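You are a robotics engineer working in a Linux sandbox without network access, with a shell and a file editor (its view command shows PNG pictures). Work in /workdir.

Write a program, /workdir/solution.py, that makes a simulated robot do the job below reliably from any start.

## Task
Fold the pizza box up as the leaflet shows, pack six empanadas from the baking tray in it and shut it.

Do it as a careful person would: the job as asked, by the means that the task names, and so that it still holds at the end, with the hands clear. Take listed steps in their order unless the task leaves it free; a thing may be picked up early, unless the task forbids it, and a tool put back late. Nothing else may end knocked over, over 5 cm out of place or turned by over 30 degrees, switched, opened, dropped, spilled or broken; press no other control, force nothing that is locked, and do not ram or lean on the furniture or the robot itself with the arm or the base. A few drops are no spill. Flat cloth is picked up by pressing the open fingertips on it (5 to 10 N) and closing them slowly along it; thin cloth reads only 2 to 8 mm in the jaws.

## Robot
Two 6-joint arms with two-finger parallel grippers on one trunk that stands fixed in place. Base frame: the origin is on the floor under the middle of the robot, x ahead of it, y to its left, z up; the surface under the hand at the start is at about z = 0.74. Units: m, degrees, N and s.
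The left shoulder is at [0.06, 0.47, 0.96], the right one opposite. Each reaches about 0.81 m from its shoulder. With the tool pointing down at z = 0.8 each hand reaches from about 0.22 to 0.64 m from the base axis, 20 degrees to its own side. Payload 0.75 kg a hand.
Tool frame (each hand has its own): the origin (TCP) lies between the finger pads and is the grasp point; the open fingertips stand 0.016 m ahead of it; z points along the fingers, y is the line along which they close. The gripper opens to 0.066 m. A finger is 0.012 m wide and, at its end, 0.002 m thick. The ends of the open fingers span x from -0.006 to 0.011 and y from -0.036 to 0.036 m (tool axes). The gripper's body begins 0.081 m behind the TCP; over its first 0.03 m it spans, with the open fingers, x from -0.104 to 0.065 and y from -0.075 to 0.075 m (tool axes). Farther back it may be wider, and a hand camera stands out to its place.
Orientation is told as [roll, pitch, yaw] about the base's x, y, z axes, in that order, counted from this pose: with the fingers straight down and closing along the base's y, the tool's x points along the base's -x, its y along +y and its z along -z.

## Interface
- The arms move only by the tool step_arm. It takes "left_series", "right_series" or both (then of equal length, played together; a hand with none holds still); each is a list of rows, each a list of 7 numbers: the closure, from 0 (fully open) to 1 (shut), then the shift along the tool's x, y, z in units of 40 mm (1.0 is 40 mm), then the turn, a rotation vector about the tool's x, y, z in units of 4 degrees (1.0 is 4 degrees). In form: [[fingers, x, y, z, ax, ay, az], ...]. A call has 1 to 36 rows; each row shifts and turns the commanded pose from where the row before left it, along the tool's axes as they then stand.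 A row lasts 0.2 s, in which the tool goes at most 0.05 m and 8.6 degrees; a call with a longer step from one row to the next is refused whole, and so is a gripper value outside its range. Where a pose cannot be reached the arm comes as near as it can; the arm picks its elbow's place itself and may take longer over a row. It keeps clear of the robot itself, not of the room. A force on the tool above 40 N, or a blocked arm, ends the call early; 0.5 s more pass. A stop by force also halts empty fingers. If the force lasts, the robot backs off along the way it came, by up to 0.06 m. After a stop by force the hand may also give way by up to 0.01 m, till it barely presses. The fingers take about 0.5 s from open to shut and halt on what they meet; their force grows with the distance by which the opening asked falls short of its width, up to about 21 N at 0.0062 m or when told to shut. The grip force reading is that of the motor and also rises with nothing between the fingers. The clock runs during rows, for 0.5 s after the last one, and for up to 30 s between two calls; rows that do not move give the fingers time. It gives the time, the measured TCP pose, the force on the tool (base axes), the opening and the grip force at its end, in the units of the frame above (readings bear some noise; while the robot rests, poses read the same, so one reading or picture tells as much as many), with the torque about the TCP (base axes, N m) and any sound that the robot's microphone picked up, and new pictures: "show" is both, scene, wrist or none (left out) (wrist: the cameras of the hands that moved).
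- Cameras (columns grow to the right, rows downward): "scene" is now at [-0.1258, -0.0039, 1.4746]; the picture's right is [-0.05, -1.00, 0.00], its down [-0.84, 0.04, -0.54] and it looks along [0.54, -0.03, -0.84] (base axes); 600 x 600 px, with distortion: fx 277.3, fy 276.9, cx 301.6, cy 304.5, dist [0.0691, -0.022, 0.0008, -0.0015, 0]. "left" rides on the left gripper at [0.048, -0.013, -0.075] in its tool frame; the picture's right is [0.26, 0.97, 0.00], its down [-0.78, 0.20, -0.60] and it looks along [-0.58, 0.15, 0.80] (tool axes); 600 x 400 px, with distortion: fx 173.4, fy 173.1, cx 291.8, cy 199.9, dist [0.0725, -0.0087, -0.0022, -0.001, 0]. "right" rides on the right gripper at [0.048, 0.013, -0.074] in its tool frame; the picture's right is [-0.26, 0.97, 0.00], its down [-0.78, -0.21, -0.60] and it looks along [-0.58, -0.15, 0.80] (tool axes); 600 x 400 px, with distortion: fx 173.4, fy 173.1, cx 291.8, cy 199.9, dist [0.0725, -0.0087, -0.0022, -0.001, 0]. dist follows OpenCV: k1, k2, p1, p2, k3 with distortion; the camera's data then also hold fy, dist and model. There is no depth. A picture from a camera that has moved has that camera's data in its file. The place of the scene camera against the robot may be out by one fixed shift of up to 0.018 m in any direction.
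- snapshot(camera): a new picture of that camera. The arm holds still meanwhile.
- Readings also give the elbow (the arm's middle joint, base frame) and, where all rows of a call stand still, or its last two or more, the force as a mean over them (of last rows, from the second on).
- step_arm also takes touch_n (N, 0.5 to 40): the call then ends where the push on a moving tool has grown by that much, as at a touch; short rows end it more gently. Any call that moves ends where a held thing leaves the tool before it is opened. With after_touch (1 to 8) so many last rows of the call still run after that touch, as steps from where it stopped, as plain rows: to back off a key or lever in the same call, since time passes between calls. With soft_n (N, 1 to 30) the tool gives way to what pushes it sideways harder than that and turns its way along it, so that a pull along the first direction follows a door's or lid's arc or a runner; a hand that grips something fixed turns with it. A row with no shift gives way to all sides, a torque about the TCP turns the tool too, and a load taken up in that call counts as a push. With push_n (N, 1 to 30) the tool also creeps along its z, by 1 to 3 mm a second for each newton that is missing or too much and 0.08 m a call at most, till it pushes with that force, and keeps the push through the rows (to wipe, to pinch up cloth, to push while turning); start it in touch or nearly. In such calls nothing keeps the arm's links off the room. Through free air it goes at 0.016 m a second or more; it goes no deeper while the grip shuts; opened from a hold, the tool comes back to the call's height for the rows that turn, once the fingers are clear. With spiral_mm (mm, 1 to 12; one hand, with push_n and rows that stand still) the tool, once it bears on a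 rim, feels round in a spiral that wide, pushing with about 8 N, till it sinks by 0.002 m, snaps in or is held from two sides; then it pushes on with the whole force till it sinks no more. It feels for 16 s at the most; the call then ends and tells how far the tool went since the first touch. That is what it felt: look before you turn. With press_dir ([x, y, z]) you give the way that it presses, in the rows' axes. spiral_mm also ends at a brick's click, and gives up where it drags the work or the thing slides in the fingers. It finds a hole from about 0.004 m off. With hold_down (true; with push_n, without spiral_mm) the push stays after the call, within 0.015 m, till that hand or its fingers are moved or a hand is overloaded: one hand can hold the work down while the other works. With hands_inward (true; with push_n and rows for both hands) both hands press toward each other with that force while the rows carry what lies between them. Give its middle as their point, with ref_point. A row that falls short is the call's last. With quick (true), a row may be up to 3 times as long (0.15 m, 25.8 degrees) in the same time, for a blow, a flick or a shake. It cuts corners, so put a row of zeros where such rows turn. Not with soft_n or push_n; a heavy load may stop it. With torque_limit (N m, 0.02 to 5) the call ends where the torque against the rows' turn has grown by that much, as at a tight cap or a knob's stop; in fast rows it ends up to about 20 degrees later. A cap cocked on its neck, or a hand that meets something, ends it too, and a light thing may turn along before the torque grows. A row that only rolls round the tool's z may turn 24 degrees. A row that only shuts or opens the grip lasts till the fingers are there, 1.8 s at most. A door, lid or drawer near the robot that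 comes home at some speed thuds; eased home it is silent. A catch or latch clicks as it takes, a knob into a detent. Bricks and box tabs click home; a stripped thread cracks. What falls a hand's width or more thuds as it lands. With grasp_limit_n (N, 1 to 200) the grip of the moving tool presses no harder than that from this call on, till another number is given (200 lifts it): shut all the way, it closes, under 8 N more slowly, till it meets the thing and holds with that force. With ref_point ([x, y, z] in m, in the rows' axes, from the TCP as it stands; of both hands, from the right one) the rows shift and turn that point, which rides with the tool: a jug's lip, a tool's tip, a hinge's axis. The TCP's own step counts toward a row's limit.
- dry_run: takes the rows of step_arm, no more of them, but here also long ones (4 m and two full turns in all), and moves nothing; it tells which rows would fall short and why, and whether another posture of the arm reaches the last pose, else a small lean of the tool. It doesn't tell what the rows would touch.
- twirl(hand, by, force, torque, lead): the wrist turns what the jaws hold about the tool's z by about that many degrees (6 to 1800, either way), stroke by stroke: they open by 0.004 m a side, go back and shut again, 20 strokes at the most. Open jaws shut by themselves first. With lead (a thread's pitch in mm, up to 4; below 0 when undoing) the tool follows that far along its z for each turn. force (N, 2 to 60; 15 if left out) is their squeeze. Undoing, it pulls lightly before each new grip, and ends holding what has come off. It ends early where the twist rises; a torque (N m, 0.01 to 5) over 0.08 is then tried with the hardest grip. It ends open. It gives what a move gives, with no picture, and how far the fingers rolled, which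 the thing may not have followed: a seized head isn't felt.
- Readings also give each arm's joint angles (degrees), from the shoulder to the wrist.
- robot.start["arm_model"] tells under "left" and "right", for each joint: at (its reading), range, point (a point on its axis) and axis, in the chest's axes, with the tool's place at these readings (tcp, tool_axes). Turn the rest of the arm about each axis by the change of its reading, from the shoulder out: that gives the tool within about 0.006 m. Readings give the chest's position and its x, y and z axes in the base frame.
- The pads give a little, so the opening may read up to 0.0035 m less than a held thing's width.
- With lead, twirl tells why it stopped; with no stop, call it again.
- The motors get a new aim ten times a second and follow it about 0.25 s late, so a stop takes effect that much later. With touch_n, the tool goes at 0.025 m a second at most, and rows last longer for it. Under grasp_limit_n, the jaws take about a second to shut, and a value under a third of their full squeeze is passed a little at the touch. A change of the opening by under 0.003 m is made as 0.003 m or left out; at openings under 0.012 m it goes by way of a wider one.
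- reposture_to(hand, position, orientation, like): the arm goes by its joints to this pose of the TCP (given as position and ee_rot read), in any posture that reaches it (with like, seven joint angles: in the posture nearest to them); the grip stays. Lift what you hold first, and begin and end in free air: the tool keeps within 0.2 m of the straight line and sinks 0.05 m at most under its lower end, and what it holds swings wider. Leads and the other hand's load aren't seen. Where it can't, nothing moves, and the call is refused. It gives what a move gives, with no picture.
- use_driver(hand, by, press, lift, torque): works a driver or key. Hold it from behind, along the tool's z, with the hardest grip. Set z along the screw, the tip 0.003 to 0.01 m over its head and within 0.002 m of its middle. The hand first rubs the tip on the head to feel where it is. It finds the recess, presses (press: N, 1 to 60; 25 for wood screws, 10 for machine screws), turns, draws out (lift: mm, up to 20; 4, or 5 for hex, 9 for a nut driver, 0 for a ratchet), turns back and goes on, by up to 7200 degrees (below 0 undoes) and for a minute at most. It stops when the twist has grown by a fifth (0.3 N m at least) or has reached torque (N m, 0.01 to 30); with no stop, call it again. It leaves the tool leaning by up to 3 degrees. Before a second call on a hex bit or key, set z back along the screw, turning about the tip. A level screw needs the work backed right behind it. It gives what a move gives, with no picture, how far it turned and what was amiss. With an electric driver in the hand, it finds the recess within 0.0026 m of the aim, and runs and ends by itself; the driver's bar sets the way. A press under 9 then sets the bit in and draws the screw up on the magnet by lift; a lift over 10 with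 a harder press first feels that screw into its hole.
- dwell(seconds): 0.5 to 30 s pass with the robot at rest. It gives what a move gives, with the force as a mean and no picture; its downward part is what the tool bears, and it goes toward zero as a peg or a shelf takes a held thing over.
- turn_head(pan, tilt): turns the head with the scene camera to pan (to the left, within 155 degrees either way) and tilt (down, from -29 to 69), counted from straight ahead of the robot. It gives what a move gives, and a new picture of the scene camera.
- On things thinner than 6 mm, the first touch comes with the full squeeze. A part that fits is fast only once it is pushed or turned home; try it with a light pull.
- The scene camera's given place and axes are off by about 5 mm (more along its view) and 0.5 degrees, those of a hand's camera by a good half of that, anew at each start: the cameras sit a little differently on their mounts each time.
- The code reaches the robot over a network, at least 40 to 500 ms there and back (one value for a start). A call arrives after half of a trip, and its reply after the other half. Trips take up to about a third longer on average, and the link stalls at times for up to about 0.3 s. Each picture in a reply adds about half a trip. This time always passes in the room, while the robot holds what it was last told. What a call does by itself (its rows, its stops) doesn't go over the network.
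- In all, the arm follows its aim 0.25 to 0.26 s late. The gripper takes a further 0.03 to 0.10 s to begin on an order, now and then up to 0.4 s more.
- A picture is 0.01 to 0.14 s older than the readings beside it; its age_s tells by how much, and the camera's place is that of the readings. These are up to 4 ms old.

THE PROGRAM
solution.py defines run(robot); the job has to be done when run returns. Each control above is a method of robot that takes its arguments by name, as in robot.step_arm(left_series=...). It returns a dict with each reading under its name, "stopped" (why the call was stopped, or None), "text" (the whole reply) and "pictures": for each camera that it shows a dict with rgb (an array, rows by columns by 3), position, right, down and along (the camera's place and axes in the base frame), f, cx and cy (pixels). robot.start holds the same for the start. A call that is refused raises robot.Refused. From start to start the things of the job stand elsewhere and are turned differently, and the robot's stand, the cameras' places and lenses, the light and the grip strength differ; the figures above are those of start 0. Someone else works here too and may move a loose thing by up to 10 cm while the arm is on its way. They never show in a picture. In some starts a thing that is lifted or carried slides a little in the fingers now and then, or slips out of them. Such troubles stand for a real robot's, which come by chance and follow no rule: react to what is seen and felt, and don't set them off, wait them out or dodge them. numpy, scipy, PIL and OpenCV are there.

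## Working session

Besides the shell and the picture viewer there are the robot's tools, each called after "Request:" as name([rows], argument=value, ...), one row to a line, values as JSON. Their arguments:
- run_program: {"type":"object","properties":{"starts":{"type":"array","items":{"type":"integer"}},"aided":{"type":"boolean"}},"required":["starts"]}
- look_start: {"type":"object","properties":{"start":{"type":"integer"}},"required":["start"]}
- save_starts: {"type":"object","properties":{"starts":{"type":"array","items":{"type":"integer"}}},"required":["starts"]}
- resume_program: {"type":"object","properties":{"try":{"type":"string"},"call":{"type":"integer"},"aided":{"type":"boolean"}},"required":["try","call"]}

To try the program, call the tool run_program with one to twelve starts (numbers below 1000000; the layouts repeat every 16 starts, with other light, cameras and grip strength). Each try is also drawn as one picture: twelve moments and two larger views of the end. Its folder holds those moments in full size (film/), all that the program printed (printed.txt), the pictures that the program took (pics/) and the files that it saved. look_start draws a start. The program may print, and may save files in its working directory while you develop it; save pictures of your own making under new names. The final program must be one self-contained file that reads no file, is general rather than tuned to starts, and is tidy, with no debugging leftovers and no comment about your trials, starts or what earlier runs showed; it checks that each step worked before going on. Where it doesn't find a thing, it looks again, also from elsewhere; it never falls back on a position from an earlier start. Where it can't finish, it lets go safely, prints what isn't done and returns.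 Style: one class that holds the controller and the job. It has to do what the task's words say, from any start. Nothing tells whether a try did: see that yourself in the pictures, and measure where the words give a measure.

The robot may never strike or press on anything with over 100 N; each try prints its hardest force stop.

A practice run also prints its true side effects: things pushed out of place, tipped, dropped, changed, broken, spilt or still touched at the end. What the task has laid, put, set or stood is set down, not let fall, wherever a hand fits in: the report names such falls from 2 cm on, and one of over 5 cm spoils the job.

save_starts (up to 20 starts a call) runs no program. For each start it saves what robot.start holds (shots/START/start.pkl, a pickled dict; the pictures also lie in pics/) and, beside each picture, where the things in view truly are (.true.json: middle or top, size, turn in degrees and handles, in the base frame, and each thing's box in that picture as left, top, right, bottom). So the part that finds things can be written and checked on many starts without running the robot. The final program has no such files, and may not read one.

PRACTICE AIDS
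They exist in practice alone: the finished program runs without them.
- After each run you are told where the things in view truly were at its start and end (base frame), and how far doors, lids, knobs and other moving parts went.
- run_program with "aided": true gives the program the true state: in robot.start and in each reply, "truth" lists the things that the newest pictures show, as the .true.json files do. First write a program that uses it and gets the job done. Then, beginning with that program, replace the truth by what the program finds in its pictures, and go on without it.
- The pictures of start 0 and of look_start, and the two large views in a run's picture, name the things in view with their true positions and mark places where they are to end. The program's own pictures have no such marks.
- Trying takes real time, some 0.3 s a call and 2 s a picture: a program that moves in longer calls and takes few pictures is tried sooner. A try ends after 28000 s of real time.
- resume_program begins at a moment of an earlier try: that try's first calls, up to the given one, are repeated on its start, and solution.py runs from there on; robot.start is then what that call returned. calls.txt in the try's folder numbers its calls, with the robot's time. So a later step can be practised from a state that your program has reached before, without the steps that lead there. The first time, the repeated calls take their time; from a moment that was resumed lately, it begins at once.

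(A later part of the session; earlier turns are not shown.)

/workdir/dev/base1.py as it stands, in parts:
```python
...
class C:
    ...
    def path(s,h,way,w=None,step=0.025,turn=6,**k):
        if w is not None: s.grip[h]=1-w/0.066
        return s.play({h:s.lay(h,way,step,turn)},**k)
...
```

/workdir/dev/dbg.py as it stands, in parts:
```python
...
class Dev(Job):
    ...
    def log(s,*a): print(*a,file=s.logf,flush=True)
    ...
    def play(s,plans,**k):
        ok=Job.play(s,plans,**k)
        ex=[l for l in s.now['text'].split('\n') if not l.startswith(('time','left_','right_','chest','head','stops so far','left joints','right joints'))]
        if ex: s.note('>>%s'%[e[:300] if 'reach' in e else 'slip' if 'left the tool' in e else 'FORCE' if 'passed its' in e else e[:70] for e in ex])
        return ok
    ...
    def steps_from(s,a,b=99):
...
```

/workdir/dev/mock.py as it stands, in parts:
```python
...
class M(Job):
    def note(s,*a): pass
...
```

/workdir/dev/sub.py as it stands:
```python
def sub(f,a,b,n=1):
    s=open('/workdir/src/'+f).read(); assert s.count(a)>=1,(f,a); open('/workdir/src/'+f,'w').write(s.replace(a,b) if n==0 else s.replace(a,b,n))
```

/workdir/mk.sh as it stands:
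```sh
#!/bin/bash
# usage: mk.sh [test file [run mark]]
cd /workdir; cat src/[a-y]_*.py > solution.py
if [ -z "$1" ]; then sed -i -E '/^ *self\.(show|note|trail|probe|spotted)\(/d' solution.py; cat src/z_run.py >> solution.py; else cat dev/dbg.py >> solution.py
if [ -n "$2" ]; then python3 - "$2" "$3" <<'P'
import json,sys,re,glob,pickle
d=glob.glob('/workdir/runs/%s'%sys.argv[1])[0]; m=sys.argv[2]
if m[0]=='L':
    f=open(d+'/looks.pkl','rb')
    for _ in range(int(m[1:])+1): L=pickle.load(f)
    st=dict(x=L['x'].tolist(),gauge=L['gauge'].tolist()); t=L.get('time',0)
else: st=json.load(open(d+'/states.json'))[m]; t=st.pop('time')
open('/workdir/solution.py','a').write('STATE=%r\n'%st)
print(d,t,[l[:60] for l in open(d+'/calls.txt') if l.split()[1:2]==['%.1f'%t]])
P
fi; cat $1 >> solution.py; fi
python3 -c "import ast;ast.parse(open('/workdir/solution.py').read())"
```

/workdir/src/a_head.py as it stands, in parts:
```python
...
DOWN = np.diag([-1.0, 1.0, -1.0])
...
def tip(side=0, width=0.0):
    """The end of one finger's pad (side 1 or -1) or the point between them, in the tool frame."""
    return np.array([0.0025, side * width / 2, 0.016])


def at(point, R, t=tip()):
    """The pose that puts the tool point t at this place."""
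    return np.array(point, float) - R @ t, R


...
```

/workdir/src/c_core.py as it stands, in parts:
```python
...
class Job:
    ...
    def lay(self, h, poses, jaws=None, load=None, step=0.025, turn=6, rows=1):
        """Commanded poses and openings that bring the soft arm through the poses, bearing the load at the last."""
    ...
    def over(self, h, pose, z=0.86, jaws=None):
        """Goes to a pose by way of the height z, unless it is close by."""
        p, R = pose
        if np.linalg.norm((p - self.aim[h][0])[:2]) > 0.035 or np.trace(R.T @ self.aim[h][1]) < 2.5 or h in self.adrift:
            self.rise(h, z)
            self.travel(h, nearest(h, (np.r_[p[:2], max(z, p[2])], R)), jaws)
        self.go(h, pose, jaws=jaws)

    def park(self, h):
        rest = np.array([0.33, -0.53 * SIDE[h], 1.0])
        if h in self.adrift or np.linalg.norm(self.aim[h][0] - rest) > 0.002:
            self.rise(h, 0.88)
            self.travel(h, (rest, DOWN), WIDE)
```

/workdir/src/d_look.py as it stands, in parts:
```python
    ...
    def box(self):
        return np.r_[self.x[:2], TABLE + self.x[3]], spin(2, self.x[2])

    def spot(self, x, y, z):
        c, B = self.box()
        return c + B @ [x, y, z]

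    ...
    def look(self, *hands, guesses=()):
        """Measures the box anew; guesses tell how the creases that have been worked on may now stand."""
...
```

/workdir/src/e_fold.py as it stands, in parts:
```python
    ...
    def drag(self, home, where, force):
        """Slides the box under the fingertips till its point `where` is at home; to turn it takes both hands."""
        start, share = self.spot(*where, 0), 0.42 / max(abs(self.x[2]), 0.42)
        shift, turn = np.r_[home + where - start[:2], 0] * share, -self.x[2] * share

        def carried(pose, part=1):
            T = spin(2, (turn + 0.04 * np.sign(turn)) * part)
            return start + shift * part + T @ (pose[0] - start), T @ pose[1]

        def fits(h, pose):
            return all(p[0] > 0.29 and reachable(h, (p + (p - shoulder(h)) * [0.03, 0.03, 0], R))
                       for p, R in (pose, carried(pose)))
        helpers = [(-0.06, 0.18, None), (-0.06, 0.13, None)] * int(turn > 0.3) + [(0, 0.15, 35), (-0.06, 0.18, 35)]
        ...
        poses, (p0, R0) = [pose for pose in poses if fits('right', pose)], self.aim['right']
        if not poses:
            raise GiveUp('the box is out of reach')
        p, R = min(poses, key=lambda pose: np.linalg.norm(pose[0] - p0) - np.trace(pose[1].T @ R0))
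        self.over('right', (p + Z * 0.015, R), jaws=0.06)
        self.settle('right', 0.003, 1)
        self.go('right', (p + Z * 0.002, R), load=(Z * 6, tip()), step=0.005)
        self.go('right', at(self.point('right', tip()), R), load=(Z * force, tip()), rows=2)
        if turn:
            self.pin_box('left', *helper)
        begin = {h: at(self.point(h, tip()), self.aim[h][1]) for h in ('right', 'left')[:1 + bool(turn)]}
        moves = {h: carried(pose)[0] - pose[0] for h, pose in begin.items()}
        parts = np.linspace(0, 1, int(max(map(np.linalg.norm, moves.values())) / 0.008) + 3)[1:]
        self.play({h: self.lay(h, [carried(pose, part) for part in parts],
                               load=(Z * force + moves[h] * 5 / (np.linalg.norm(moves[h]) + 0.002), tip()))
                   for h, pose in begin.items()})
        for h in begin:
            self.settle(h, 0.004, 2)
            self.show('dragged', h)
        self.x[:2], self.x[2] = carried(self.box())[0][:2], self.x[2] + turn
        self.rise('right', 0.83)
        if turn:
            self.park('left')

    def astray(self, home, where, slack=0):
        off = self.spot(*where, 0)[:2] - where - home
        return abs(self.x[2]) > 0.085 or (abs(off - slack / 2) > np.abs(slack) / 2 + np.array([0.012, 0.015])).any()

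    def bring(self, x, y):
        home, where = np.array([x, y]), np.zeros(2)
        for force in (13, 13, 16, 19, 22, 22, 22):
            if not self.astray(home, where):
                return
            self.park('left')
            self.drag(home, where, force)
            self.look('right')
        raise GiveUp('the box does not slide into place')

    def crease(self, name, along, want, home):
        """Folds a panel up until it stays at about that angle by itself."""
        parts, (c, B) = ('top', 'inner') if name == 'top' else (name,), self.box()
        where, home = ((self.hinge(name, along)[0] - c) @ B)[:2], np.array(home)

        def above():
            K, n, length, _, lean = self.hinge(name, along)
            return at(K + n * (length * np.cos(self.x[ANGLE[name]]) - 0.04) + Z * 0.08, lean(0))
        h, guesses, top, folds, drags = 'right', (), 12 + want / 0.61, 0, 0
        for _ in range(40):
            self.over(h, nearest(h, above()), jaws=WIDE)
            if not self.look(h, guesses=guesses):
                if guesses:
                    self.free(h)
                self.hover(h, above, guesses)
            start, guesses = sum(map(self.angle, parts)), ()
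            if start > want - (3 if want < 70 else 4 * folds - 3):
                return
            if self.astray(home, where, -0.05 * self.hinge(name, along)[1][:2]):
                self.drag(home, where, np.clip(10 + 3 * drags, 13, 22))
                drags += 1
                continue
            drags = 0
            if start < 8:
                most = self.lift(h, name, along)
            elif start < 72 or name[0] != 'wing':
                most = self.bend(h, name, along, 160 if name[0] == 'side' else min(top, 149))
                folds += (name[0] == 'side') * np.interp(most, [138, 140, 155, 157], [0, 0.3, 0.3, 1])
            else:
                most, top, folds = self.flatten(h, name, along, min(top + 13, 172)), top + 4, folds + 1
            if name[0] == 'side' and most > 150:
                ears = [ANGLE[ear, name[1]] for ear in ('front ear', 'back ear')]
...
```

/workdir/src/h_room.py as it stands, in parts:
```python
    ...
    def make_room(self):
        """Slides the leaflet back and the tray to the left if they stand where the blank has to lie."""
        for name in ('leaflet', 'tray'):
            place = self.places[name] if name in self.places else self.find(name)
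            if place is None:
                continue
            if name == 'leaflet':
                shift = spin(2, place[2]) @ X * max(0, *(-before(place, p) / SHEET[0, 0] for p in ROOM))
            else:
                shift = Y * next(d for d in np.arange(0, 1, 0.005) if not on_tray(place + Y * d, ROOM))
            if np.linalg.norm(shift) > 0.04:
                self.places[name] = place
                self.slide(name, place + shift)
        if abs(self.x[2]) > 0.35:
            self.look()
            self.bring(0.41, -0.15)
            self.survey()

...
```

```bash
cd /workdir && for s in 098_start112 098_start106 091_start141; do echo == $s; grep -E "dragged|^L|hold|GIVEUP" runs/$s/log.txt | grep -B2 -A2 "dragged.*FORCE" | cut -c1-120 | head -34; done; echo; grep -B22 "GIVEUP" runs/091_start134/log.txt | cut -c1-120
```

```text
== 098_start112
L49 t1183 r0.59 (354 -49 -2.8) e(-0 2 0) top=93[85] s+=94[90] be+=97[92] w+=96[96] w-=100[95]
L50 t1190 r0.70 (353 -51 -2.8) e(-1 0 0) top=94[85] s+=95[90] be+=97[92] w-=100[95]
    dragged r tip (-38 -319 4) err (-0 -0 0) F (4 0 2) w59.7/60 g0 >>['FORCE']
L51 t1206 r0.65 (356 -50 -2.8) e(-0 0 0) top=95[85] s+=95[90] be+=96[92] w-=100[95]
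    dragged r tip (-34 -319 4) err (-0 -0 0) F (7 3 -1) w59.8/60 g0 >>['FORCE']
L52 t1222 r0.75 (359 -47 -2.7) e(-1 0 0) top=95[85] s+=95[90] be+=96[92] w-=100[95]
    dragged r tip (-39 -320 5) err (-0 0 0) F (4 0 3) w59.8/60 g0 >>['FORCE']
L53 t1236 r0.69 (360 -47 -2.4) e(-0 0 -0) top=95[85] s+=95[90] be+=96[92] w-=100[95]
    dragged r tip (-41 -319 4) err (0 -0 -0) F (4 2 3) w59.7/60 g0 >>['FORCE']
L54 t1251 r0.72 (360 -46 -2.3) e(-1 -1 -0) top=95[85] s+=95[90] be+=96[92] w-=100[95]
    dragged r tip (-37 -321 4) err (0 0 -0) F (4 2 3) w59.7/60 g0 >>['FORCE']
L55 t1266 r0.72 (362 -45 -2.1) e(-1 0 -0) top=95[85] s+=95[90] be+=96[92] w-=99[95]
    dragged r tip (-45 -321 4) err (0 0 -0) F (2 -0 5) w59.4/60 g0 >>['FORCE']
L56 t1281 r0.73 (362 -44 -2.1) e(-1 -0 -0) top=95[85] s+=95[90] be+=96[92] w-=99[95]
    dragged r tip (-43 -320 5) err (0 -0 -0) F (2 0 5) w59.5/60 g0 >>['FORCE']
L57 t1296 r0.70 (362 -45 -2.1) e(-1 -1 -0) top=95[85] s+=94[90] be+=96[92] w-=99[95]
    dragged r tip (-42 -320 4) err (0 -0 0) F (1 1 5) w59.5/60 g0 >>['FORCE']
L58 t1310 r0.72 (362 -44 -2.0) e(-1 -0 -0) top=95[85] s+=94[90] be+=96[92] w-=99[95]
    dragged r tip (-42 -321 4) err (-0 -0 -0) F (3 2 4) w59.5/60 g0 >>['FORCE']
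L59 t1325 r0.72 (362 -44 -2.1) e(-1 -0 -0) top=95[85] s+=94[90] be+=96[92]
    dragged r tip (-39 -321 4) err (0 0 0) F (2 1 5) w59.5/60 g0 >>['FORCE']
L60 t1340 r0.70 (363 -44 -2.0) e(-1 0 -0) top=96[85] s+=94[90] be+=96[92]
    dragged r tip (-43 -319 4) err (-0 0 -0) F (1 1 6) w59.5/60 g0 >>['FORCE']
L61 t1354 r0.71 (363 -44 -2.0) e(-1 0 -0) top=96[85] s+=94[90] be+=96[92]
    dragged r tip (-42 -320 4) err (-0 0 0) F (1 1 4) w59.5/60 g0 >>['FORCE']
L62 t1369 r0.74 (363 -44 -2.0) e(-1 -1 0) top=96[85] s+=94[90] be+=96[92]
    dragged r tip (-41 -320 4) err (0 0 0) F (3 1 4) w59.5/60 g0 >>['FORCE']
L63 t1384 r0.72 (363 -43 -1.9) e(-1 -0 0) top=96[85] s+=94[90] be+=96[92]
    dragged r tip (-43 -321 4) err (-0 0 0) F (2 0 6) w59.7/60 g0 >>['FORCE']
L64 t1398 r0.72 (363 -43 -1.8) e(-1 0 0) top=96[85] s+=94[90] be+=96[92]
    dragged r tip (-41 -319 4) err (0 -0 -0) F (2 1 4) w59.8/60 g0 >>['FORCE']
L65 t1412 r0.74 (363 -43 -1.8) e(-1 0 0) top=96[85] s+=94[90] be+=96[92]
    dragged r tip (-43 -321 4) err (-0 -0 -0) F (0 1 4) w59.5/60 g0 >>['FORCE']
L66 t1427 r0.76 (363 -43 -1.8) e(-1 -1 0) top=96[85] be+=96[92]
== 098_start106
L46 t1015 r0.57 (364 -42 -3.3) e(2 0 -0) w+=94[96]
L47 t1022 r0.74 (363 -42 -2.9) e(1 0 0) top=95[91] inner=92[88]
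    dragged r tip (-37 -319 4) err (0 0 -0) F (4 1 5) w59.7/60 g0 >>['FORCE']
L48 t1035 r0.74 (365 -41 -2.9) e(1 -0 -1) top=96[91] inner=93[88] s+=94[89]
    dragged r tip (-40 -321 4) err (0 -0 -0) F (2 1 6) w59.7/60 g0 >>['FORCE']
L49 t1048 r0.73 (366 -40 -2.7) e(1 -0 -1) top=96[91] inner=93[88] s+=94[89]
    dragged r tip (-39 -320 4) err (0 -0 0) F (4 0 4) w60.0/60 g0 >>['FORCE']
L50 t1062 r0.69 (366 -39 -2.2) e(1 -0 -0) top=96[91] inner=93[88] s+=94[89]
    dragged r tip (-42 -322 4) err (0 -0 0) F (1 -0 6) w59.7/60 g0 >>['FORCE']
L51 t1075 r0.70 (366 -39 -2.2) e(1 -0 -0) top=96[91] inner=93[88] s+=94[89]
    dragged r tip (-39 -320 4) err (0 0 0) F (3 0 4) w60.0/60 g0 >>['FORCE']
L52 t1088 r0.74 (366 -39 -2.1) e(1 -0 -0) top=96[91] inner=93[88] s+=94[89]
    dragged r tip (-41 -321 4) err (-0 -0 -0) F (3 -0 5) w60.0/60 g0 >>['FORCE']
L53 t1102 r0.72 (366 -39 -2.0) e(1 -0 -0) top=96[91] inner=93[88] s+=94[89]
L54 t1120 r0.74 (367 -32 -1.8) e(0 -1 0) top=96[91] inner=93[88] flap=1[1] s+=95[89]
== 091_start141
L51 t1164 r0.71 (351 -45 -4.3) e(-1 -1 1) top=97[90]
    hold l tip (4 43 3) err (-1 -3 1) F (-9 7 20) w0.0/0 g24
    dragged r tip (6 -250 4) err (0 0 -0) F (7 2 2) w59.9/60 g0 >>['FORCE']
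    dragged l tip (5 44 4) err (0 0 -0) F (-3 2 1) w0.0/0 g23
L52 t1196 r0.67 (353 -44 -3.5) e(-1 0 1) top=97[90]
    hold l tip (6 42 3) err (0 -4 2) F (-12 15 26) w0.0/0 g23
    dragged r tip (-39 -321 4) err (0 0 -0) F (2 1 7) w59.3/60 g0 >>['FORCE']
    dragged l tip (7 41 4) err (-0 0 0) F (-3 3 1) w0.0/0 g24
L53 t1226 r0.72 (354 -45 -3.6) e(-0 -0 0) top=98[90]
    hold l tip (5 43 3) err (-0 -6 4) F (-8 6 20) w0.0/0 g24
    dragged r tip (-40 -322 4) err (0 0 0) F (3 0 6) w59.5/60 g0 >>['FORCE']
    dragged l tip (5 43 4) err (-0 0 -0) F (-3 3 2) w0.0/0 g23
L54 t1257 r0.71 (353 -45 -3.5) e(-0 -0 0) top=98[90]
    hold l tip (1 42 3) err (-1 -4 3) F (-7 7 20) w0.0/0 g23
    dragged r tip (-41 -319 4) err (-0 -0 0) F (2 2 6) w59.6/60 g0 >>['FORCE']
    dragged l tip (1 43 4) err (-0 0 0) F (-4 3 2) w0.0/0 g24
L55 t1287 r0.76 (353 -45 -3.6) e(-1 -0 0) top=98[90] s+=95[90]
    hold l tip (4 43 3) err (-1 -4 3) F (-8 6 20) w0.0/0 g23
    dragged r tip (-42 -319 4) err (0 0 0) F (2 -1 5) w59.4/60 g0 >>['FORCE']
    dragged l tip (4 43 4) err (0 0 0) F (-2 3 2) w0.0/0 g24
L56 t1318 r0.77 (353 -45 -3.6) e(-0 -0 0) top=99[90] s+=95[90]
    hold l tip (1 43 3) err (-1 -2 1) F (-6 8 20) w0.0/0 g23
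    dragged r tip (-39 -321 4) err (0 0 -0) F (3 -0 4) w59.8/60 g0 >>['FORCE']
    dragged l tip (2 43 4) err (-0 0 0) F (-2 2 1) w0.0/0 g24
L57 t1348 r0.75 (354 -45 -3.4) e(-1 -0 1) top=99[90] s+=96[90]
    hold l tip (-0 42 3) err (-1 -3 1) F (-6 9 24) w0.0/0 g23
    dragged r tip (-38 -320 4) err (-0 -0 -0) F (4 1 5) w59.8/60 g0 >>['FORCE']
    dragged l tip (0 42 4) err (0 0 0) F (-3 3 2) w0.0/0 g24
L58 t1378 r0.75 (355 -45 -3.1) e(-1 -0 1) top=99[90] s+=96[90]
    dragged r tip (-16 -314 4) err (-0 0 0) F (6 1 -2) w59.9/60 g0 >>['FORCE']
L59 t1392 r0.76 (378 -39 -3.0) e(-0 0 0) top=99[90] s+=96[90]
L60 t1415 r0.75 (376 -29 -2.4) e(-1 -1 1) top=99[90] flap=5[9] s+=97[90]

== 3 t=733.8
    stand l tip (-19 115 68) err (1 -0 -1) F (7 -4 -4) w65.4/66 g0
    push l tip (-26 103 71) err (-6 -8 3) F (3 3 6) w65.2/66 g0 [91 23 5 -0,-1] o35
    push l tip (-27 98 68) err (-6 -9 1) F (-3 16 5) w65.0/66 g0 [91 33 9 -0,-1] o37
    push l tip (-26 95 65) err (-6 -7 -3) F (-3 12 8) w65.5/66 g0 [91 45 9 -0,-1] o40
    push l tip (-21 93 68) err (-1 1 1) F (-9 9 5) w65.7/66 g1 [91 33 5 5,-8] o3
    push l tip (-9 87 67) err (11 9 1) F (-8 9 2) w65.5/66 g0 [60 22 2 12,-56] o10
    squeezed l tip (3 118 11) err (23 10 7) F (9 -14 -4) w1.8/2 g0 36,61:w-1/F4/z-0 26,57:w-1/F-2/z-7 20,53:w1/F-1/z-10 
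L25 t812 l0.58* (389 -210 0.3) e(-0 1 -1) front=39[47] top=31[21] inner=6[1] s+=93[89] be+=-33[-42] be-=-30[-35]
L26 t823 r0.64 (389 -211 0.4) e(0 1 -1) front=38[47] top=32[21] inner=7[1] s+=93[89] be+=-33[-42] be-=-30[-35]
    dragged r tip (-33 -194 8) err (3 1 1) F (1 -2 2) w60.1/60 g0
L27 t842 r0.64* (390 -209 0.3) e(-0 1 -1) front=38[47] top=32[21] inner=7[1] s+=93[89] be+=-33[-42] be-=-30[-35]
    dragged r tip (-51 -152 5) err (-1 -3 0) F (2 1 3) w60.1/60 g0
L28 t860 r0.65* (391 -204 0.3) e(0 0 -1) front=38[47] top=32[21] inner=7[1] s+=93[89] be+=-33[-42] be-=-30[-35]
    dragged r tip (-55 -154 5) err (0 -1 0) F (-5 -3 4) w60.1/60 g0
L29 t877 r0.61 (388 -158 -0.9) e(-1 1 0) front=38[47] top=32[21] inner=7[1] s+=93[89] be+=-33[-42] be-=-30[-35]
    dragged r tip (-50 -200 5) err (2 -0 1) F (-5 -3 2) w60.1/60 g0
L30 t892 r0.58 (389 -158 -1.0) e(-1 1 0) front=38[47] top=32[21] inner=7[1] s+=93[89] be+=-33[-42] be-=-30[-35]
    dragged r tip (-51 -198 5) err (2 0 0) F (-5 -4 4) w60.1/60 g0
L31 t907 r0.66 (389 -157 -1.0) e(-0 1 -0) front=38[47] top=32[21] inner=7[1] s+=93[89] be+=-34[-42] be-=-30[-35]
    dragged r tip (-49 -203 4) err (2 0 0) F (-4 -4 4) w60.1/60 g0
L32 t923 r0.64 (387 -132 -1.9) e(-1 1 0) front=38[47] top=32[21] inner=7[1] s+=94[89] be+=-34[-42] be-=-30[-35]
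GIVEUP lock the inner wall the box does not slide into place lock_front steady_front bring
```

```bash
cd /workdir && python3 - <<'P'
import sys
sys.path.insert(0,'dev')
from sub import sub
sub('e_fold.py','''        """Slides the box under the fingertips till its point `where` is at home; to turn it takes both hands."""
''','''        """Slides the box under the fingertips till its point `where` is at home; to turn it takes both hands.

        Gives the force for a further try: more in case the fingers have slid, but less after a stop by force."""
''')
sub('e_fold.py','''        self.play({h: self.lay(h, [carried(pose, part) for part in parts],
                               load=(Z * force + moves[h] * 5 / (np.linalg.norm(moves[h]) + 0.002), tip()))
                   for h, pose in begin.items()})
''','''        loads = {h: Z * (force if h == 'right' else max(force, 13)) + move * 5 / (np.linalg.norm(move) + 0.002)
                 for h, move in moves.items()}
        through = self.play({h: self.lay(h, [carried(pose, part) for part in parts], load=(loads[h], tip()))
                             for h, pose in begin.items()})
        self.note('f%d' % force)
''')
sub('e_fold.py','''        if turn:
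            self.park('left')

''','''        if turn:
            self.park('left')
        return min(force + 2, 22) if through else max(force - 6, 3)

''')
sub('e_fold.py','''        home, where = np.array([x, y]), np.zeros(2)
        for force in (13, 13, 16, 19, 22, 22, 22):
            if not self.astray(home, where):
                return
            self.park('left')
            self.drag(home, where, force)
''','''        home, where, force = np.array([x, y]), np.zeros(2), 13
        for _ in range(9):
            if not self.astray(home, where):
                return
            self.park('left')
            force = self.drag(home, where, force)
''')
sub('e_fold.py','''h, guesses, top, folds, drags = 'right', (), 12 + want / 0.61, 0, 0''','''h, guesses, top, folds, force = 'right', (), 12 + want / 0.61, 0, 13''')
sub('e_fold.py','''                self.drag(home, where, np.clip(10 + 3 * drags, 13, 22))
                drags += 1
                continue
            drags = 0
''','''                force = self.drag(home, where, force)
                continue
            force = 13
''')
sub('h_room.py','''        if abs(self.x[2]) > 0.35:''','''        if self.places or abs(self.x[2]) > 0.35:''')
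P
cat > dev/t.py <<'P'
STATE=None; PROBE=False
def run(robot):
    s=Dev(robot); s.steps_from(0,0)
    try:
        if abs(s.x[2])>0.35:
            s.survey=lambda:None; s.steps_from(1,1); return
        s.look()
        for k in range(2):
            s.bring(0.352,-0.07); s.log('-- far')
            s.over('right',at(s.spot(-0.04,-0.34,0.08),s.box()[1]@DOWN)); s.bring(0.39,-0.065); s.log('-- near')
    except Exception as e:
        import traceback; s.log('ERROR',traceback.format_exc()[-900:]); return
P
./mk.sh dev/t.py
```

```text
(no output)
```

Request:
run_program(starts=[112,106,141,132,161,49,65], aided=true)

```text
start 112: the program ran to its end; ended at 275 s after 182 calls; force stops 3, the hardest at 46 N; side effects: none; picture: runs/101_start112/film.png
truly, at the start (base frame, m): pizza box middle [0.43, -0.1, 0.741], turned -180.0 degrees; empanada middle [0.49, 0.329, 0.757], turned -161.0 degrees; pizza box inside top [0.43, -0.102, 0.743], turned -180.0 degrees; empanada middle [0.427, 0.233, 0.757], turned 10.0 degrees; empanada middle [0.407, 0.307, 0.757], turned 21.0 degrees; empanada middle [0.51, 0.255, 0.757], turned 18.0 degrees; empanada middle [0.593, 0.277, 0.757], turned -168.0 degrees; empanada middle [0.574, 0.351, 0.757], turned 8.0 degrees; pizza box right front ear middle [0.299, 0.037, 0.741], turned to -0.0 degrees (shut 90.0, open 0.0); pizza box front wall middle [0.43, 0.036, 0.741], turned to -0.0 degrees (shut 90.0, open 0.0); pizza box wall top middle [0.43, 0.064, 0.741], turned to 0.0 degrees (shut 90.0, open 0.0); pizza box right side middle [0.299, -0.1, 0.741], turned to 0.0 degrees (shut 90.0, open 0.0); pizza box inner wall middle [0.43, 0.091, 0.741], turned to 0.0 degrees (shut 90.0, open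 0.0); baking tray middle [0.5, 0.292, 0.746], turned -75.0 degrees; pizza box left front ear middle [0.561, 0.037, 0.741], turned to -0.0 degrees (shut 90.0, open 0.0); pizza box left side middle [0.561, -0.1, 0.741], turned to 0.0 degrees (shut 90.0, open 0.0)
truly, at the end (base frame, m): pizza box middle [0.377, -0.062, 0.742], turned 178.0 degrees; empanada middle [0.49, 0.329, 0.757], turned -161.0 degrees; pizza box inside top [0.377, -0.064, 0.743], turned 178.0 degrees; empanada middle [0.427, 0.233, 0.757], turned 10.0 degrees; empanada middle [0.407, 0.307, 0.757], turned 21.0 degrees; empanada middle [0.51, 0.255, 0.757], turned 18.0 degrees; empanada middle [0.593, 0.277, 0.757], turned -168.0 degrees; empanada middle [0.574, 0.351, 0.757], turned 8.0 degrees; pizza box lid middle [0.366, -0.329, 0.741], turned to 0.0 degrees (shut 90.0, open 0.0); pizza box lid flap middle [0.361, -0.455, 0.742], turned to 0.2 degrees (shut 90.0, open 0.0); pizza box right lid wing middle [0.244, -0.327, 0.742], turned to 0.3 degrees (shut 90.0, open 0.0); pizza box left lid wing middle [0.487, -0.337, 0.742], turned to 0.1 degrees (shut 90.0, open 0.0); pizza box back wall middle [0.371, -0.198, 0.742], turned to -0.0 degrees (shut 90.0, open 0.0); pizza box right back ear middle [0.24, -0.192, 0.742], turned to 0.0 degrees (shut 90.0, open 0.0); pizza box left back ear middle [0.502, -0.203, 0.742], turned to 0.0 degrees (shut 90.0, open 0.0); pizza box right side middle [0.246, -0.057, 0.742], turned to 0.0 degrees (shut 90.0, open 0.0)
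truly, parts that move: pizza box right front ear turns from 90 (shut) to 0 (open) degrees: -0 at the start, -0 to -0 on the way, 0 at the end; pizza box front wall turns from 90 (shut) to 0 (open) degrees: -0 at the start, -0.1 to -0 on the way, -0 at the end; pizza box wall top turns from 90 (shut) to 0 (open) degrees: 0 at the start, 0 to 1 on the way, 1 at the end; pizza box right side turns from 90 (shut) to 0 (open) degrees: 0 at the start, 0 to 0 on the way, 0 at the end; pizza box inner wall turns from 90 (shut) to 0 (open) degrees: 0 at the start, 0 to 0 on the way, -0 at the end; pizza box left front ear turns from 90 (shut) to 0 (open) degrees: -0 at the start, -0 to -0 on the way, 0 at the end; pizza box left side turns from 90 (shut) to 0 (open) degrees: 0 at the start, 0 to 0 on the way, 0 at the end; pizza box right back ear turns from 90 (shut) to 0 (open) degrees: 0 at the start, 0 to 0 on the way, 0 at the end

start 106: the program ran to its end; ended at 184 s after 134 calls; force stops 3, the hardest at 40 N; side effects: none; picture: runs/101_start106/film.png
truly, at the start (base frame, m): pizza box middle [0.38, -0.15, 0.741], turned -180.0 degrees; empanada middle [0.288, 0.28, 0.757], turned -1.0 degrees; pizza box inside top [0.38, -0.152, 0.743], turned -180.0 degrees; empanada middle [0.374, 0.282, 0.757], turned -175.0 degrees; empanada middle [0.376, 0.206, 0.757], turned 6.0 degrees; empanada middle [0.46, 0.284, 0.757], turned 177.0 degrees; empanada middle [0.462, 0.208, 0.757], turned -172.0 degrees; empanada middle [0.29, 0.204, 0.757], turned 175.0 degrees; baking tray middle [0.375, 0.244, 0.746], turned 92.0 degrees; pizza box right front ear middle [0.249, -0.013, 0.741], turned to -0.0 degrees (shut 90.0, open 0.0); pizza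 box front wall middle [0.38, -0.014, 0.741], turned to -0.0 degrees (shut 90.0, open 0.0); pizza box wall top middle [0.38, 0.014, 0.741], turned to 0.0 degrees (shut 90.0, open 0.0); pizza box inner wall middle [0.38, 0.041, 0.741], turned to 0.0 degrees (shut 90.0, open 0.0); pizza box right side middle [0.249, -0.15, 0.741], turned to 0.0 degrees (shut 90.0, open 0.0); pizza box left front ear middle [0.511, -0.013, 0.741], turned to -0.0 degrees (shut 90.0, open 0.0); pizza box left side middle [0.511, -0.15, 0.741], turned to 0.0 degrees (shut 90.0, open 0.0)
truly, at the end (base frame, m): pizza box middle [0.382, -0.062, 0.742], turned -180.0 degrees; empanada middle [0.288, 0.28, 0.757], turned -1.0 degrees; pizza box inside top [0.382, -0.064, 0.743], turned -180.0 degrees; empanada middle [0.374, 0.282, 0.757], turned -175.0 degrees; empanada middle [0.376, 0.206, 0.757], turned 6.0 degrees; empanada middle [0.46, 0.284, 0.757], turned 177.0 degrees; empanada middle [0.462, 0.208, 0.757], turned -172.0 degrees; empanada middle [0.29, 0.204, 0.757], turned 175.0 degrees; pizza box lid middle [0.384, -0.33, 0.741], turned to 0.0 degrees (shut 90.0, open 0.0); pizza box lid flap middle [0.384, -0.456, 0.742], turned to 0.1 degrees (shut 90.0, open 0.0); pizza box right lid wing middle [0.262, -0.334, 0.742], turned to 0.2 degrees (shut 90.0, open 0.0); pizza box left lid wing middle [0.505, -0.332, 0.742], turned to 0.1 degrees (shut 90.0, open 0.0); pizza box back wall middle [0.383, -0.199, 0.742], turned to -0.0 degrees (shut 90.0, open 0.0); pizza box right back ear middle [0.252, -0.199, 0.742], turned to 0.0 degrees (shut 90.0, open 0.0); pizza box left back ear middle [0.514, -0.197, 0.742], turned to 0.0 degrees (shut 90.0, open 0.0); pizza box right side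 middle [0.251, -0.063, 0.742], turned to 0.0 degrees (shut 90.0, open 0.0)
truly, parts that move: pizza box right front ear turns from 90 (shut) to 0 (open) degrees: -0 at the start, -0 to -0 on the way, 0 at the end; pizza box front wall turns from 90 (shut) to 0 (open) degrees: -0 at the start, -0.1 to -0 on the way, -0 at the end; pizza box wall top turns from 90 (shut) to 0 (open) degrees: 0 at the start, 0 to 0.6 on the way, 0.6 at the end; pizza box inner wall turns from 90 (shut) to 0 (open) degrees: 0 at the start, 0 to 0 on the way, -0 at the end; pizza box right side turns from 90 (shut) to 0 (open) degrees: 0 at the start, 0 to 0 on the way, 0 at the end; pizza box left front ear turns from 90 (shut) to 0 (open) degrees: -0 at the start, -0 to -0 on the way, 0 at the end; pizza box left side turns from 90 (shut) to 0 (open) degrees: 0 at the start, 0 to 0 on the way, 0 at the end; pizza box lid flap turns from 90 (shut) to 0 (open) degrees: 0 at the start, 0 to 0.1 on the way, 0.1 at the end

start 141: the program ran to its end; ended at 302 s after 208 calls; force stops 3, the hardest at 43 N; side effects: none; picture: runs/101_start141/film.png
truly, at the start (base frame, m): pizza box middle [0.43, -0.1, 0.741], turned -180.0 degrees; empanada middle [0.544, 0.278, 0.757], turned -161.0 degrees; pizza box inside top [0.43, -0.102, 0.743], turned -180.0 degrees; empanada middle [0.376, 0.241, 0.757], turned -174.0 degrees; empanada middle [0.443, 0.334, 0.757], turned -164.0 degrees; empanada middle [0.359, 0.315, 0.757], turned 10.0 degrees; empanada middle [0.46, 0.259, 0.757], turned 17.0 degrees; empanada middle [0.527, 0.352, 0.757], turned -172.0 degrees; pizza box right front ear middle [0.299, 0.037, 0.741], turned to -0.0 degrees (shut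 90.0, open 0.0); pizza box right side middle [0.299, -0.1, 0.741], turned to 0.0 degrees (shut 90.0, open 0.0); baking tray middle [0.452, 0.296, 0.746], turned 103.0 degrees; pizza box front wall middle [0.43, 0.036, 0.741], turned to -0.0 degrees (shut 90.0, open 0.0); pizza box wall top middle [0.43, 0.064, 0.741], turned to 0.0 degrees (shut 90.0, open 0.0); pizza box inner wall middle [0.43, 0.091, 0.741], turned to 0.0 degrees (shut 90.0, open 0.0); pizza box right back ear middle [0.299, -0.236, 0.741], turned to 0.0 degrees (shut 90.0, open 0.0); pizza box back wall middle [0.43, -0.237, 0.741], turned to -0.0 degrees (shut 90.0, open 0.0)
truly, at the end (base frame, m): pizza box middle [0.39, -0.065, 0.742], turned 177.0 degrees; empanada middle [0.544, 0.278, 0.757], turned -161.0 degrees; pizza box inside top [0.39, -0.067, 0.743], turned 177.0 degrees; empanada middle [0.376, 0.241, 0.757], turned -174.0 degrees; empanada middle [0.443, 0.334, 0.757], turned -164.0 degrees; empanada middle [0.359, 0.315, 0.757], turned 10.0 degrees; empanada middle [0.46, 0.259, 0.757], turned 17.0 degrees; empanada middle [0.527, 0.352, 0.757], turned -172.0 degrees; pizza box lid middle [0.375, -0.332, 0.741], turned to 0.0 degrees (shut 90.0, open 0.0); pizza box lid flap middle [0.369, -0.459, 0.742], turned to 0.2 degrees (shut 90.0, open 0.0); pizza box right lid wing middle [0.254, -0.329, 0.742], turned to 0.3 degrees (shut 90.0, open 0.0); pizza box left lid wing middle [0.497, -0.342, 0.742], turned to 0.1 degrees (shut 90.0, open 0.0); pizza box back wall middle [0.382, -0.201, 0.742], turned to -0.0 degrees (shut 90.0, open 0.0); pizza box right back ear middle [0.252, -0.194, 0.742], turned to 0.0 degrees (shut 90.0, open 0.0); pizza box left back ear middle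 [0.513, -0.208, 0.742], turned to 0.0 degrees (shut 90.0, open 0.0); pizza box right side middle [0.259, -0.058, 0.742], turned to 0.0 degrees (shut 90.0, open 0.0)
truly, parts that move: pizza box right front ear turns from 90 (shut) to 0 (open) degrees: -0 at the start, -0 to -0 on the way, 0 at the end; pizza box right side turns from 90 (shut) to 0 (open) degrees: 0 at the start, 0 to 0 on the way, 0 at the end; pizza box front wall turns from 90 (shut) to 0 (open) degrees: -0 at the start, -0.1 to -0 on the way, -0 at the end; pizza box wall top turns from 90 (shut) to 0 (open) degrees: 0 at the start, 0 to 0.8 on the way, 0.6 at the end; pizza box inner wall turns from 90 (shut) to 0 (open) degrees: 0 at the start, 0 to 0 on the way, -0 at the end; pizza box right back ear turns from 90 (shut) to 0 (open) degrees: 0 at the start, 0 to 0 on the way, 0 at the end; pizza box back wall turns from 90 (shut) to 0 (open) degrees: -0 at the start, -0 to -0 on the way, -0 at the end; pizza box left front ear turns from 90 (shut) to 0 (open) degrees: -0 at the start, -0 to -0 on the way, 0 at the end

start 132: the program ran to its end; ended at 409 s after 226 calls; force stops 5, the hardest at 45 N; side effects: none; picture: runs/101_start132/film.png
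truly, at the start (base frame, m): pizza box middle [0.43, -0.1, 0.741], turned -180.0 degrees; empanada middle [0.49, 0.261, 0.757], turned -78.0 degrees; pizza box inside top [0.43, -0.102, 0.743], turned -180.0 degrees; empanada middle [0.391, 0.318, 0.757], turned -68.0 degrees; empanada middle [0.434, 0.424, 0.757], turned -65.0 degrees; empanada middle [0.418, 0.236, 0.757], turned 106.0 degrees; empanada middle [0.462, 0.342, 0.757], turned 113.0 degrees; empanada middle [0.363, 0.399, 0.757], turned -76.0 degrees; pizza box right front ear middle [0.299, 0.037, 0.741], turned to -0.0 degrees (shut 90.0, open 0.0); pizza box right side middle [0.299, -0.1, 0.741], turned to 0.0 degrees (shut 90.0, open 0.0); pizza box front wall middle [0.43, 0.036, 0.741], turned to -0.0 degrees (shut 90.0, open 0.0); pizza box wall top middle [0.43, 0.064, 0.741], turned to 0.0 degrees (shut 90.0, open 0.0); pizza box inner wall middle [0.43, 0.091, 0.741], turned to 0.0 degrees (shut 90.0, open 0.0); pizza box right back ear middle [0.299, -0.236, 0.741], turned to 0.0 degrees (shut 90.0, open 0.0); pizza box left front ear middle [0.561, 0.037, 0.741], turned to -0.0 degrees (shut 90.0, open 0.0); baking tray middle [0.426, 0.33, 0.746], turned -161.0 degrees
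truly, at the end (base frame, m): pizza box middle [0.389, -0.068, 0.742], turned -178.0 degrees; empanada middle [0.49, 0.261, 0.757], turned -78.0 degrees; pizza box inside top [0.389, -0.07, 0.743], turned -178.0 degrees; empanada middle [0.391, 0.318, 0.757], turned -68.0 degrees; empanada middle [0.434, 0.424, 0.757], turned -65.0 degrees; empanada middle [0.418, 0.236, 0.757], turned 106.0 degrees; empanada middle [0.462, 0.342, 0.757], turned 113.0 degrees; empanada middle [0.363, 0.399, 0.757], turned -76.0 degrees; pizza box lid middle [0.4, -0.335, 0.741], turned to 0.0 degrees (shut 90.0, open 0.0); pizza box lid flap middle [0.405, -0.462, 0.742], turned to 0.2 degrees (shut 90.0, open 0.0); pizza box right lid wing middle [0.279, -0.344, 0.742], turned to 0.3 degrees (shut 90.0, open 0.0); pizza box left lid wing middle [0.521, -0.334, 0.742], turned to 0.1 degrees (shut 90.0, open 0.0); pizza box back wall middle [0.394, -0.205, 0.741], turned to 0.0 degrees (shut 90.0, open 0.0); pizza box right back ear middle [0.264, -0.21, 0.742], turned to 0.0 degrees (shut 90.0, open 0.0); pizza box left back ear middle [0.525, -0.199, 0.742], turned to 0.0 degrees (shut 90.0, open 0.0); baking tray middle [0.426, 0.33, 0.746], turned -161.0 degrees
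truly, parts that move: pizza box right front ear turns from 90 (shut) to 0 (open) degrees: -0 at the start, -0 to -0 on the way, 0 at the end; pizza box right side turns from 90 (shut) to 0 (open) degrees: 0 at the start, 0 to 0 on the way, 0 at the end; pizza box front wall turns from 90 (shut) to 0 (open) degrees: -0 at the start, -0.1 to -0 on the way, -0 at the end; pizza box wall top turns from 90 (shut) to 0 (open) degrees: 0 at the start, 0 to 0.9 on the way, 0.9 at the end; pizza box inner wall turns from 90 (shut) to 0 (open) degrees: 0 at the start, 0 to 0 on the way, -0 at the end; pizza box right back ear turns from 90 (shut) to 0 (open) degrees: 0 at the start, 0 to 0 on the way, 0 at the end; pizza box left front ear turns from 90 (shut) to 0 (open) degrees: -0 at the start, -0 to 0.1 on the way, 0 at the end; pizza box lid flap turns from 90 (shut) to 0 (open) degrees: 0 at the start, 0 to 0.2 on the way, 0.2 at the end

start 161: the program ran to its end; ended at 221 s after 113 calls; force stops 0; side effects: empanada tray was pushed out of place; picture: runs/101_start161/film.png
truly, at the start (base frame, m): pizza box middle [0.304, -0.234, 0.741], turned 135.0 degrees; empanada middle [0.584, 0.068, 0.757], turned 51.0 degrees; pizza box inside top [0.303, -0.235, 0.743], turned 135.0 degrees; empanada middle [0.588, 0.183, 0.757], turned -138.0 degrees; empanada middle [0.47, 0.058, 0.757], turned 44.0 degrees; empanada middle [0.643, 0.131, 0.757], turned -127.0 degrees; empanada middle [0.529, 0.121, 0.757], turned -130.0 degrees; empanada middle [0.525, 0.006, 0.757], turned -140.0 degrees; pizza box front wall middle [0.4, -0.137, 0.741], turned to -0.0 degrees (shut 90.0, open 0.0); pizza box right front ear middle [0.308, -0.044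, 0.741], turned to -0.0 degrees (shut 90.0, open 0.0); pizza box wall top middle [0.42, -0.117, 0.741], turned to 0.0 degrees (shut 90.0, open 0.0); pizza box inner wall middle [0.439, -0.098, 0.741], turned to 0.0 degrees (shut 90.0, open 0.0); pizza box right side middle [0.211, -0.141, 0.741], turned to 0.0 degrees (shut 90.0, open 0.0); baking tray middle [0.557, 0.095, 0.746], turned 137.0 degrees; pizza box left front ear middle [0.494, -0.229, 0.741], turned to -0.0 degrees (shut 90.0, open 0.0); pizza box left side middle [0.397, -0.326, 0.741], turned to 0.0 degrees (shut 90.0, open 0.0)
truly, at the end (base frame, m): pizza box middle [0.405, -0.155, 0.742], turned -179.0 degrees; empanada middle [0.583, 0.181, 0.757], turned 46.0 degrees; pizza box inside top [0.405, -0.156, 0.743], turned -179.0 degrees; empanada middle [0.597, 0.295, 0.757], turned -144.0 degrees; empanada middle [0.468, 0.181, 0.757], turned 39.0 degrees; empanada middle [0.647, 0.238, 0.757], turned -133.0 degrees; empanada middle [0.532, 0.238, 0.757], turned -135.0 degrees; empanada middle [0.518, 0.124, 0.757], turned -145.0 degrees; pizza box left side middle [0.536, -0.154, 0.742], turned to 0.1 degrees (shut 90.0, open 0.0); pizza box left back ear middle [0.537, -0.289, 0.742], turned to 0.2 degrees (shut 90.0, open 0.0); pizza box back wall middle [0.406, -0.291, 0.742], turned to -0.0 degrees (shut 90.0, open 0.0); pizza box left front ear middle [0.534, -0.016, 0.742], turned to 0.2 degrees (shut 90.0, open 0.0); pizza box left lid wing middle [0.529, -0.424, 0.742], turned to 0.0 degrees (shut 90.0, open 0.0); pizza box front wall middle [0.403, -0.018, 0.742], turned to -0.0 degrees (shut 90.0, open 0.0); pizza box lid middle [0.407, -0.422, 0.741], turned to 0.0 degrees (shut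 90.0, open 0.0); pizza box right side middle [0.274, -0.156, 0.742], turned to 0.1 degrees (shut 90.0, open 0.0)
truly, parts that move: pizza box front wall turns from 90 (shut) to 0 (open) degrees: -0 at the start, -0.1 to -0 on the way, -0 at the end; pizza box right front ear turns from 90 (shut) to 0 (open) degrees: -0 at the start, -0 to -0 on the way, 0 at the end; pizza box wall top turns from 90 (shut) to 0 (open) degrees: 0 at the start, -0.3 to 0 on the way, -0.1 at the end; pizza box inner wall turns from 90 (shut) to 0 (open) degrees: 0 at the start, 0 to 0.3 on the way, 0.1 at the end; pizza box right side turns from 90 (shut) to 0 (open) degrees: 0 at the start, 0 to 0.1 on the way, 0.1 at the end; pizza box left front ear turns from 90 (shut) to 0 (open) degrees: -0 at the start, -0 to 0.2 on the way, 0.2 at the end; pizza box left side turns from 90 (shut) to 0 (open) degrees: 0 at the start, 0 to 0.1 on the way, 0.1 at the end; pizza box back wall turns from 90 (shut) to 0 (open) degrees: -0 at the start, -0 to 0.1 on the way, -0 at the end

start 49: the program ran to its end; ended at 219 s after 116 calls; force stops 0; side effects: empanada tray was pushed out of place; picture: runs/101_start49/film.png
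truly, at the start (base frame, m): pizza box middle [0.304, -0.234, 0.741], turned 135.0 degrees; empanada middle [0.584, 0.068, 0.757], turned 51.0 degrees; pizza box inside top [0.303, -0.235, 0.743], turned 135.0 degrees; empanada middle [0.588, 0.183, 0.757], turned -138.0 degrees; empanada middle [0.47, 0.058, 0.757], turned 44.0 degrees; empanada middle [0.643, 0.131, 0.757], turned -127.0 degrees; empanada middle [0.529, 0.121, 0.757], turned -130.0 degrees; empanada middle [0.525, 0.006, 0.757], turned -140.0 degrees; pizza box front wall middle [0.4, -0.137, 0.741], turned to -0.0 degrees (shut 90.0, open 0.0); pizza box right front ear middle [0.308, -0.044, 0.741], turned to -0.0 degrees (shut 90.0, open 0.0); pizza box wall top middle [0.42, -0.117, 0.741], turned to 0.0 degrees (shut 90.0, open 0.0); baking tray middle [0.557, 0.095, 0.746], turned 137.0 degrees; pizza box right side middle [0.211, -0.141, 0.741], turned to 0.0 degrees (shut 90.0, open 0.0); pizza box inner wall middle [0.439, -0.098, 0.741], turned to 0.0 degrees (shut 90.0, open 0.0); pizza box left front ear middle [0.494, -0.229, 0.741], turned to -0.0 degrees (shut 90.0, open 0.0); pizza box left side middle [0.397, -0.326, 0.741], turned to 0.0 degrees (shut 90.0, open 0.0)
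truly, at the end (base frame, m): pizza box middle [0.405, -0.153, 0.741], turned -179.0 degrees; empanada middle [0.589, 0.182, 0.757], turned 48.0 degrees; pizza box inside top [0.405, -0.155, 0.743], turned -179.0 degrees; empanada middle [0.599, 0.297, 0.757], turned -141.0 degrees; empanada middle [0.475, 0.178, 0.757], turned 41.0 degrees; empanada middle [0.651, 0.242, 0.757], turned -130.0 degrees; empanada middle [0.537, 0.237, 0.757], turned -133.0 degrees; empanada middle [0.527, 0.123, 0.757], turned -143.0 degrees; pizza box left back ear middle [0.537, -0.288, 0.742], turned to 0.3 degrees (shut 90.0, open 0.0); pizza box left side middle [0.536, -0.152, 0.742], turned to 0.1 degrees (shut 90.0, open 0.0); pizza box back wall middle [0.406, -0.29, 0.741], turned to -0.0 degrees (shut 90.0, open 0.0); pizza box left lid wing middle [0.529, -0.423, 0.742], turned to 0.0 degrees (shut 90.0, open 0.0); pizza box lid middle [0.407, -0.421, 0.741], turned to 0.0 degrees (shut 90.0, open 0.0); pizza box left front ear middle [0.535, -0.015, 0.742], turned to 0.2 degrees (shut 90.0, open 0.0); pizza box front wall middle [0.404, -0.017, 0.742], turned to 0.0 degrees (shut 90.0, open 0.0); pizza box right back ear middle [0.275, -0.29, 0.742], turned to 0.2 degrees (shut 90.0, open 0.0)
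truly, parts that move: pizza box front wall turns from 90 (shut) to 0 (open) degrees: -0 at the start, -0.1 to -0 on the way, 0 at the end; pizza box right front ear turns from 90 (shut) to 0 (open) degrees: -0 at the start, -0 to -0 on the way, 0 at the end; pizza box wall top turns from 90 (shut) to 0 (open) degrees: 0 at the start, -0.3 to 0 on the way, -0.1 at the end; pizza box right side turns from 90 (shut) to 0 (open) degrees: 0 at the start, 0 to 0.1 on the way, 0.1 at the end; pizza box inner wall turns from 90 (shut) to 0 (open) degrees: 0 at the start, 0 to 0.3 on the way, 0 at the end; pizza box left front ear turns from 90 (shut) to 0 (open) degrees: -0 at the start, -0 to 0.2 on the way, 0.2 at the end; pizza box left side turns from 90 (shut) to 0 (open) degrees: 0 at the start, 0 to 0.1 on the way, 0.1 at the end; pizza box back wall turns from 90 (shut) to 0 (open) degrees: -0 at the start, -0 to 0.1 on the way, -0 at the end

start 65: the program ran to its end; ended at 225 s after 115 calls; force stops 0; side effects: empanada tray was pushed out of place; picture: runs/101_start65/film.png
truly, at the start (base frame, m): pizza box middle [0.304, -0.234, 0.741], turned 135.0 degrees; empanada middle [0.584, 0.068, 0.757], turned 51.0 degrees; pizza box inside top [0.303, -0.235, 0.743], turned 135.0 degrees; empanada middle [0.588, 0.183, 0.757], turned -138.0 degrees; empanada middle [0.47, 0.058, 0.757], turned 44.0 degrees; empanada middle [0.643, 0.131, 0.757], turned -127.0 degrees; empanada middle [0.529, 0.121, 0.757], turned -130.0 degrees; empanada middle [0.525, 0.006, 0.757], turned -140.0 degrees; pizza box front wall middle [0.4, -0.137, 0.741], turned to -0.0 degrees (shut 90.0, open 0.0); pizza box right front ear middle [0.308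, -0.044, 0.741], turned to -0.0 degrees (shut 90.0, open 0.0); baking tray middle [0.557, 0.095, 0.746], turned 137.0 degrees; pizza box wall top middle [0.42, -0.117, 0.741], turned to 0.0 degrees (shut 90.0, open 0.0); pizza box right side middle [0.211, -0.141, 0.741], turned to 0.0 degrees (shut 90.0, open 0.0); pizza box inner wall middle [0.439, -0.098, 0.741], turned to 0.0 degrees (shut 90.0, open 0.0); pizza box left front ear middle [0.494, -0.229, 0.741], turned to -0.0 degrees (shut 90.0, open 0.0); pizza box left side middle [0.397, -0.326, 0.741], turned to 0.0 degrees (shut 90.0, open 0.0)
truly, at the end (base frame, m): pizza box middle [0.405, -0.152, 0.742], turned -179.0 degrees; empanada middle [0.589, 0.181, 0.757], turned 48.0 degrees; pizza box inside top [0.405, -0.154, 0.743], turned -179.0 degrees; empanada middle [0.598, 0.296, 0.757], turned -141.0 degrees; empanada middle [0.475, 0.176, 0.757], turned 41.0 degrees; empanada middle [0.651, 0.241, 0.757], turned -130.0 degrees; empanada middle [0.537, 0.236, 0.757], turned -133.0 degrees; empanada middle [0.527, 0.121, 0.757], turned -143.0 degrees; pizza box left back ear middle [0.538, -0.286, 0.742], turned to 0.2 degrees (shut 90.0, open 0.0); pizza box left side middle [0.537, -0.151, 0.742], turned to 0.2 degrees (shut 90.0, open 0.0); pizza box back wall middle [0.407, -0.288, 0.741], turned to -0.0 degrees (shut 90.0, open 0.0); pizza box left lid wing middle [0.53, -0.421, 0.742], turned to 0.1 degrees (shut 90.0, open 0.0); pizza box lid middle [0.409, -0.419, 0.741], turned to 0.0 degrees (shut 90.0, open 0.0); pizza box left front ear middle [0.535, -0.013, 0.742], turned to 0.1 degrees (shut 90.0, open 0.0); pizza box right back ear middle [0.276, -0.29, 0.742], turned to 0.2 degrees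 (shut 90.0, open 0.0); pizza box front wall middle [0.404, -0.016, 0.742], turned to 0.0 degrees (shut 90.0, open 0.0)
truly, parts that move: pizza box front wall turns from 90 (shut) to 0 (open) degrees: -0 at the start, -0.1 to 0.1 on the way, 0 at the end; pizza box right front ear turns from 90 (shut) to 0 (open) degrees: -0 at the start, -0 to -0 on the way, 0 at the end; pizza box wall top turns from 90 (shut) to 0 (open) degrees: 0 at the start, -0.3 to 0 on the way, -0 at the end; pizza box right side turns from 90 (shut) to 0 (open) degrees: 0 at the start, 0 to 0.1 on the way, 0.1 at the end; pizza box inner wall turns from 90 (shut) to 0 (open) degrees: 0 at the start, 0 to 0.3 on the way, 0 at the end; pizza box left front ear turns from 90 (shut) to 0 (open) degrees: -0 at the start, -0 to 0.1 on the way, 0.1 at the end; pizza box left side turns from 90 (shut) to 0 (open) degrees: 0 at the start, 0 to 0.2 on the way, 0.2 at the end; pizza box back wall turns from 90 (shut) to 0 (open) degrees: -0 at the start, -0 to 0.1 on the way, -0 at the end
```

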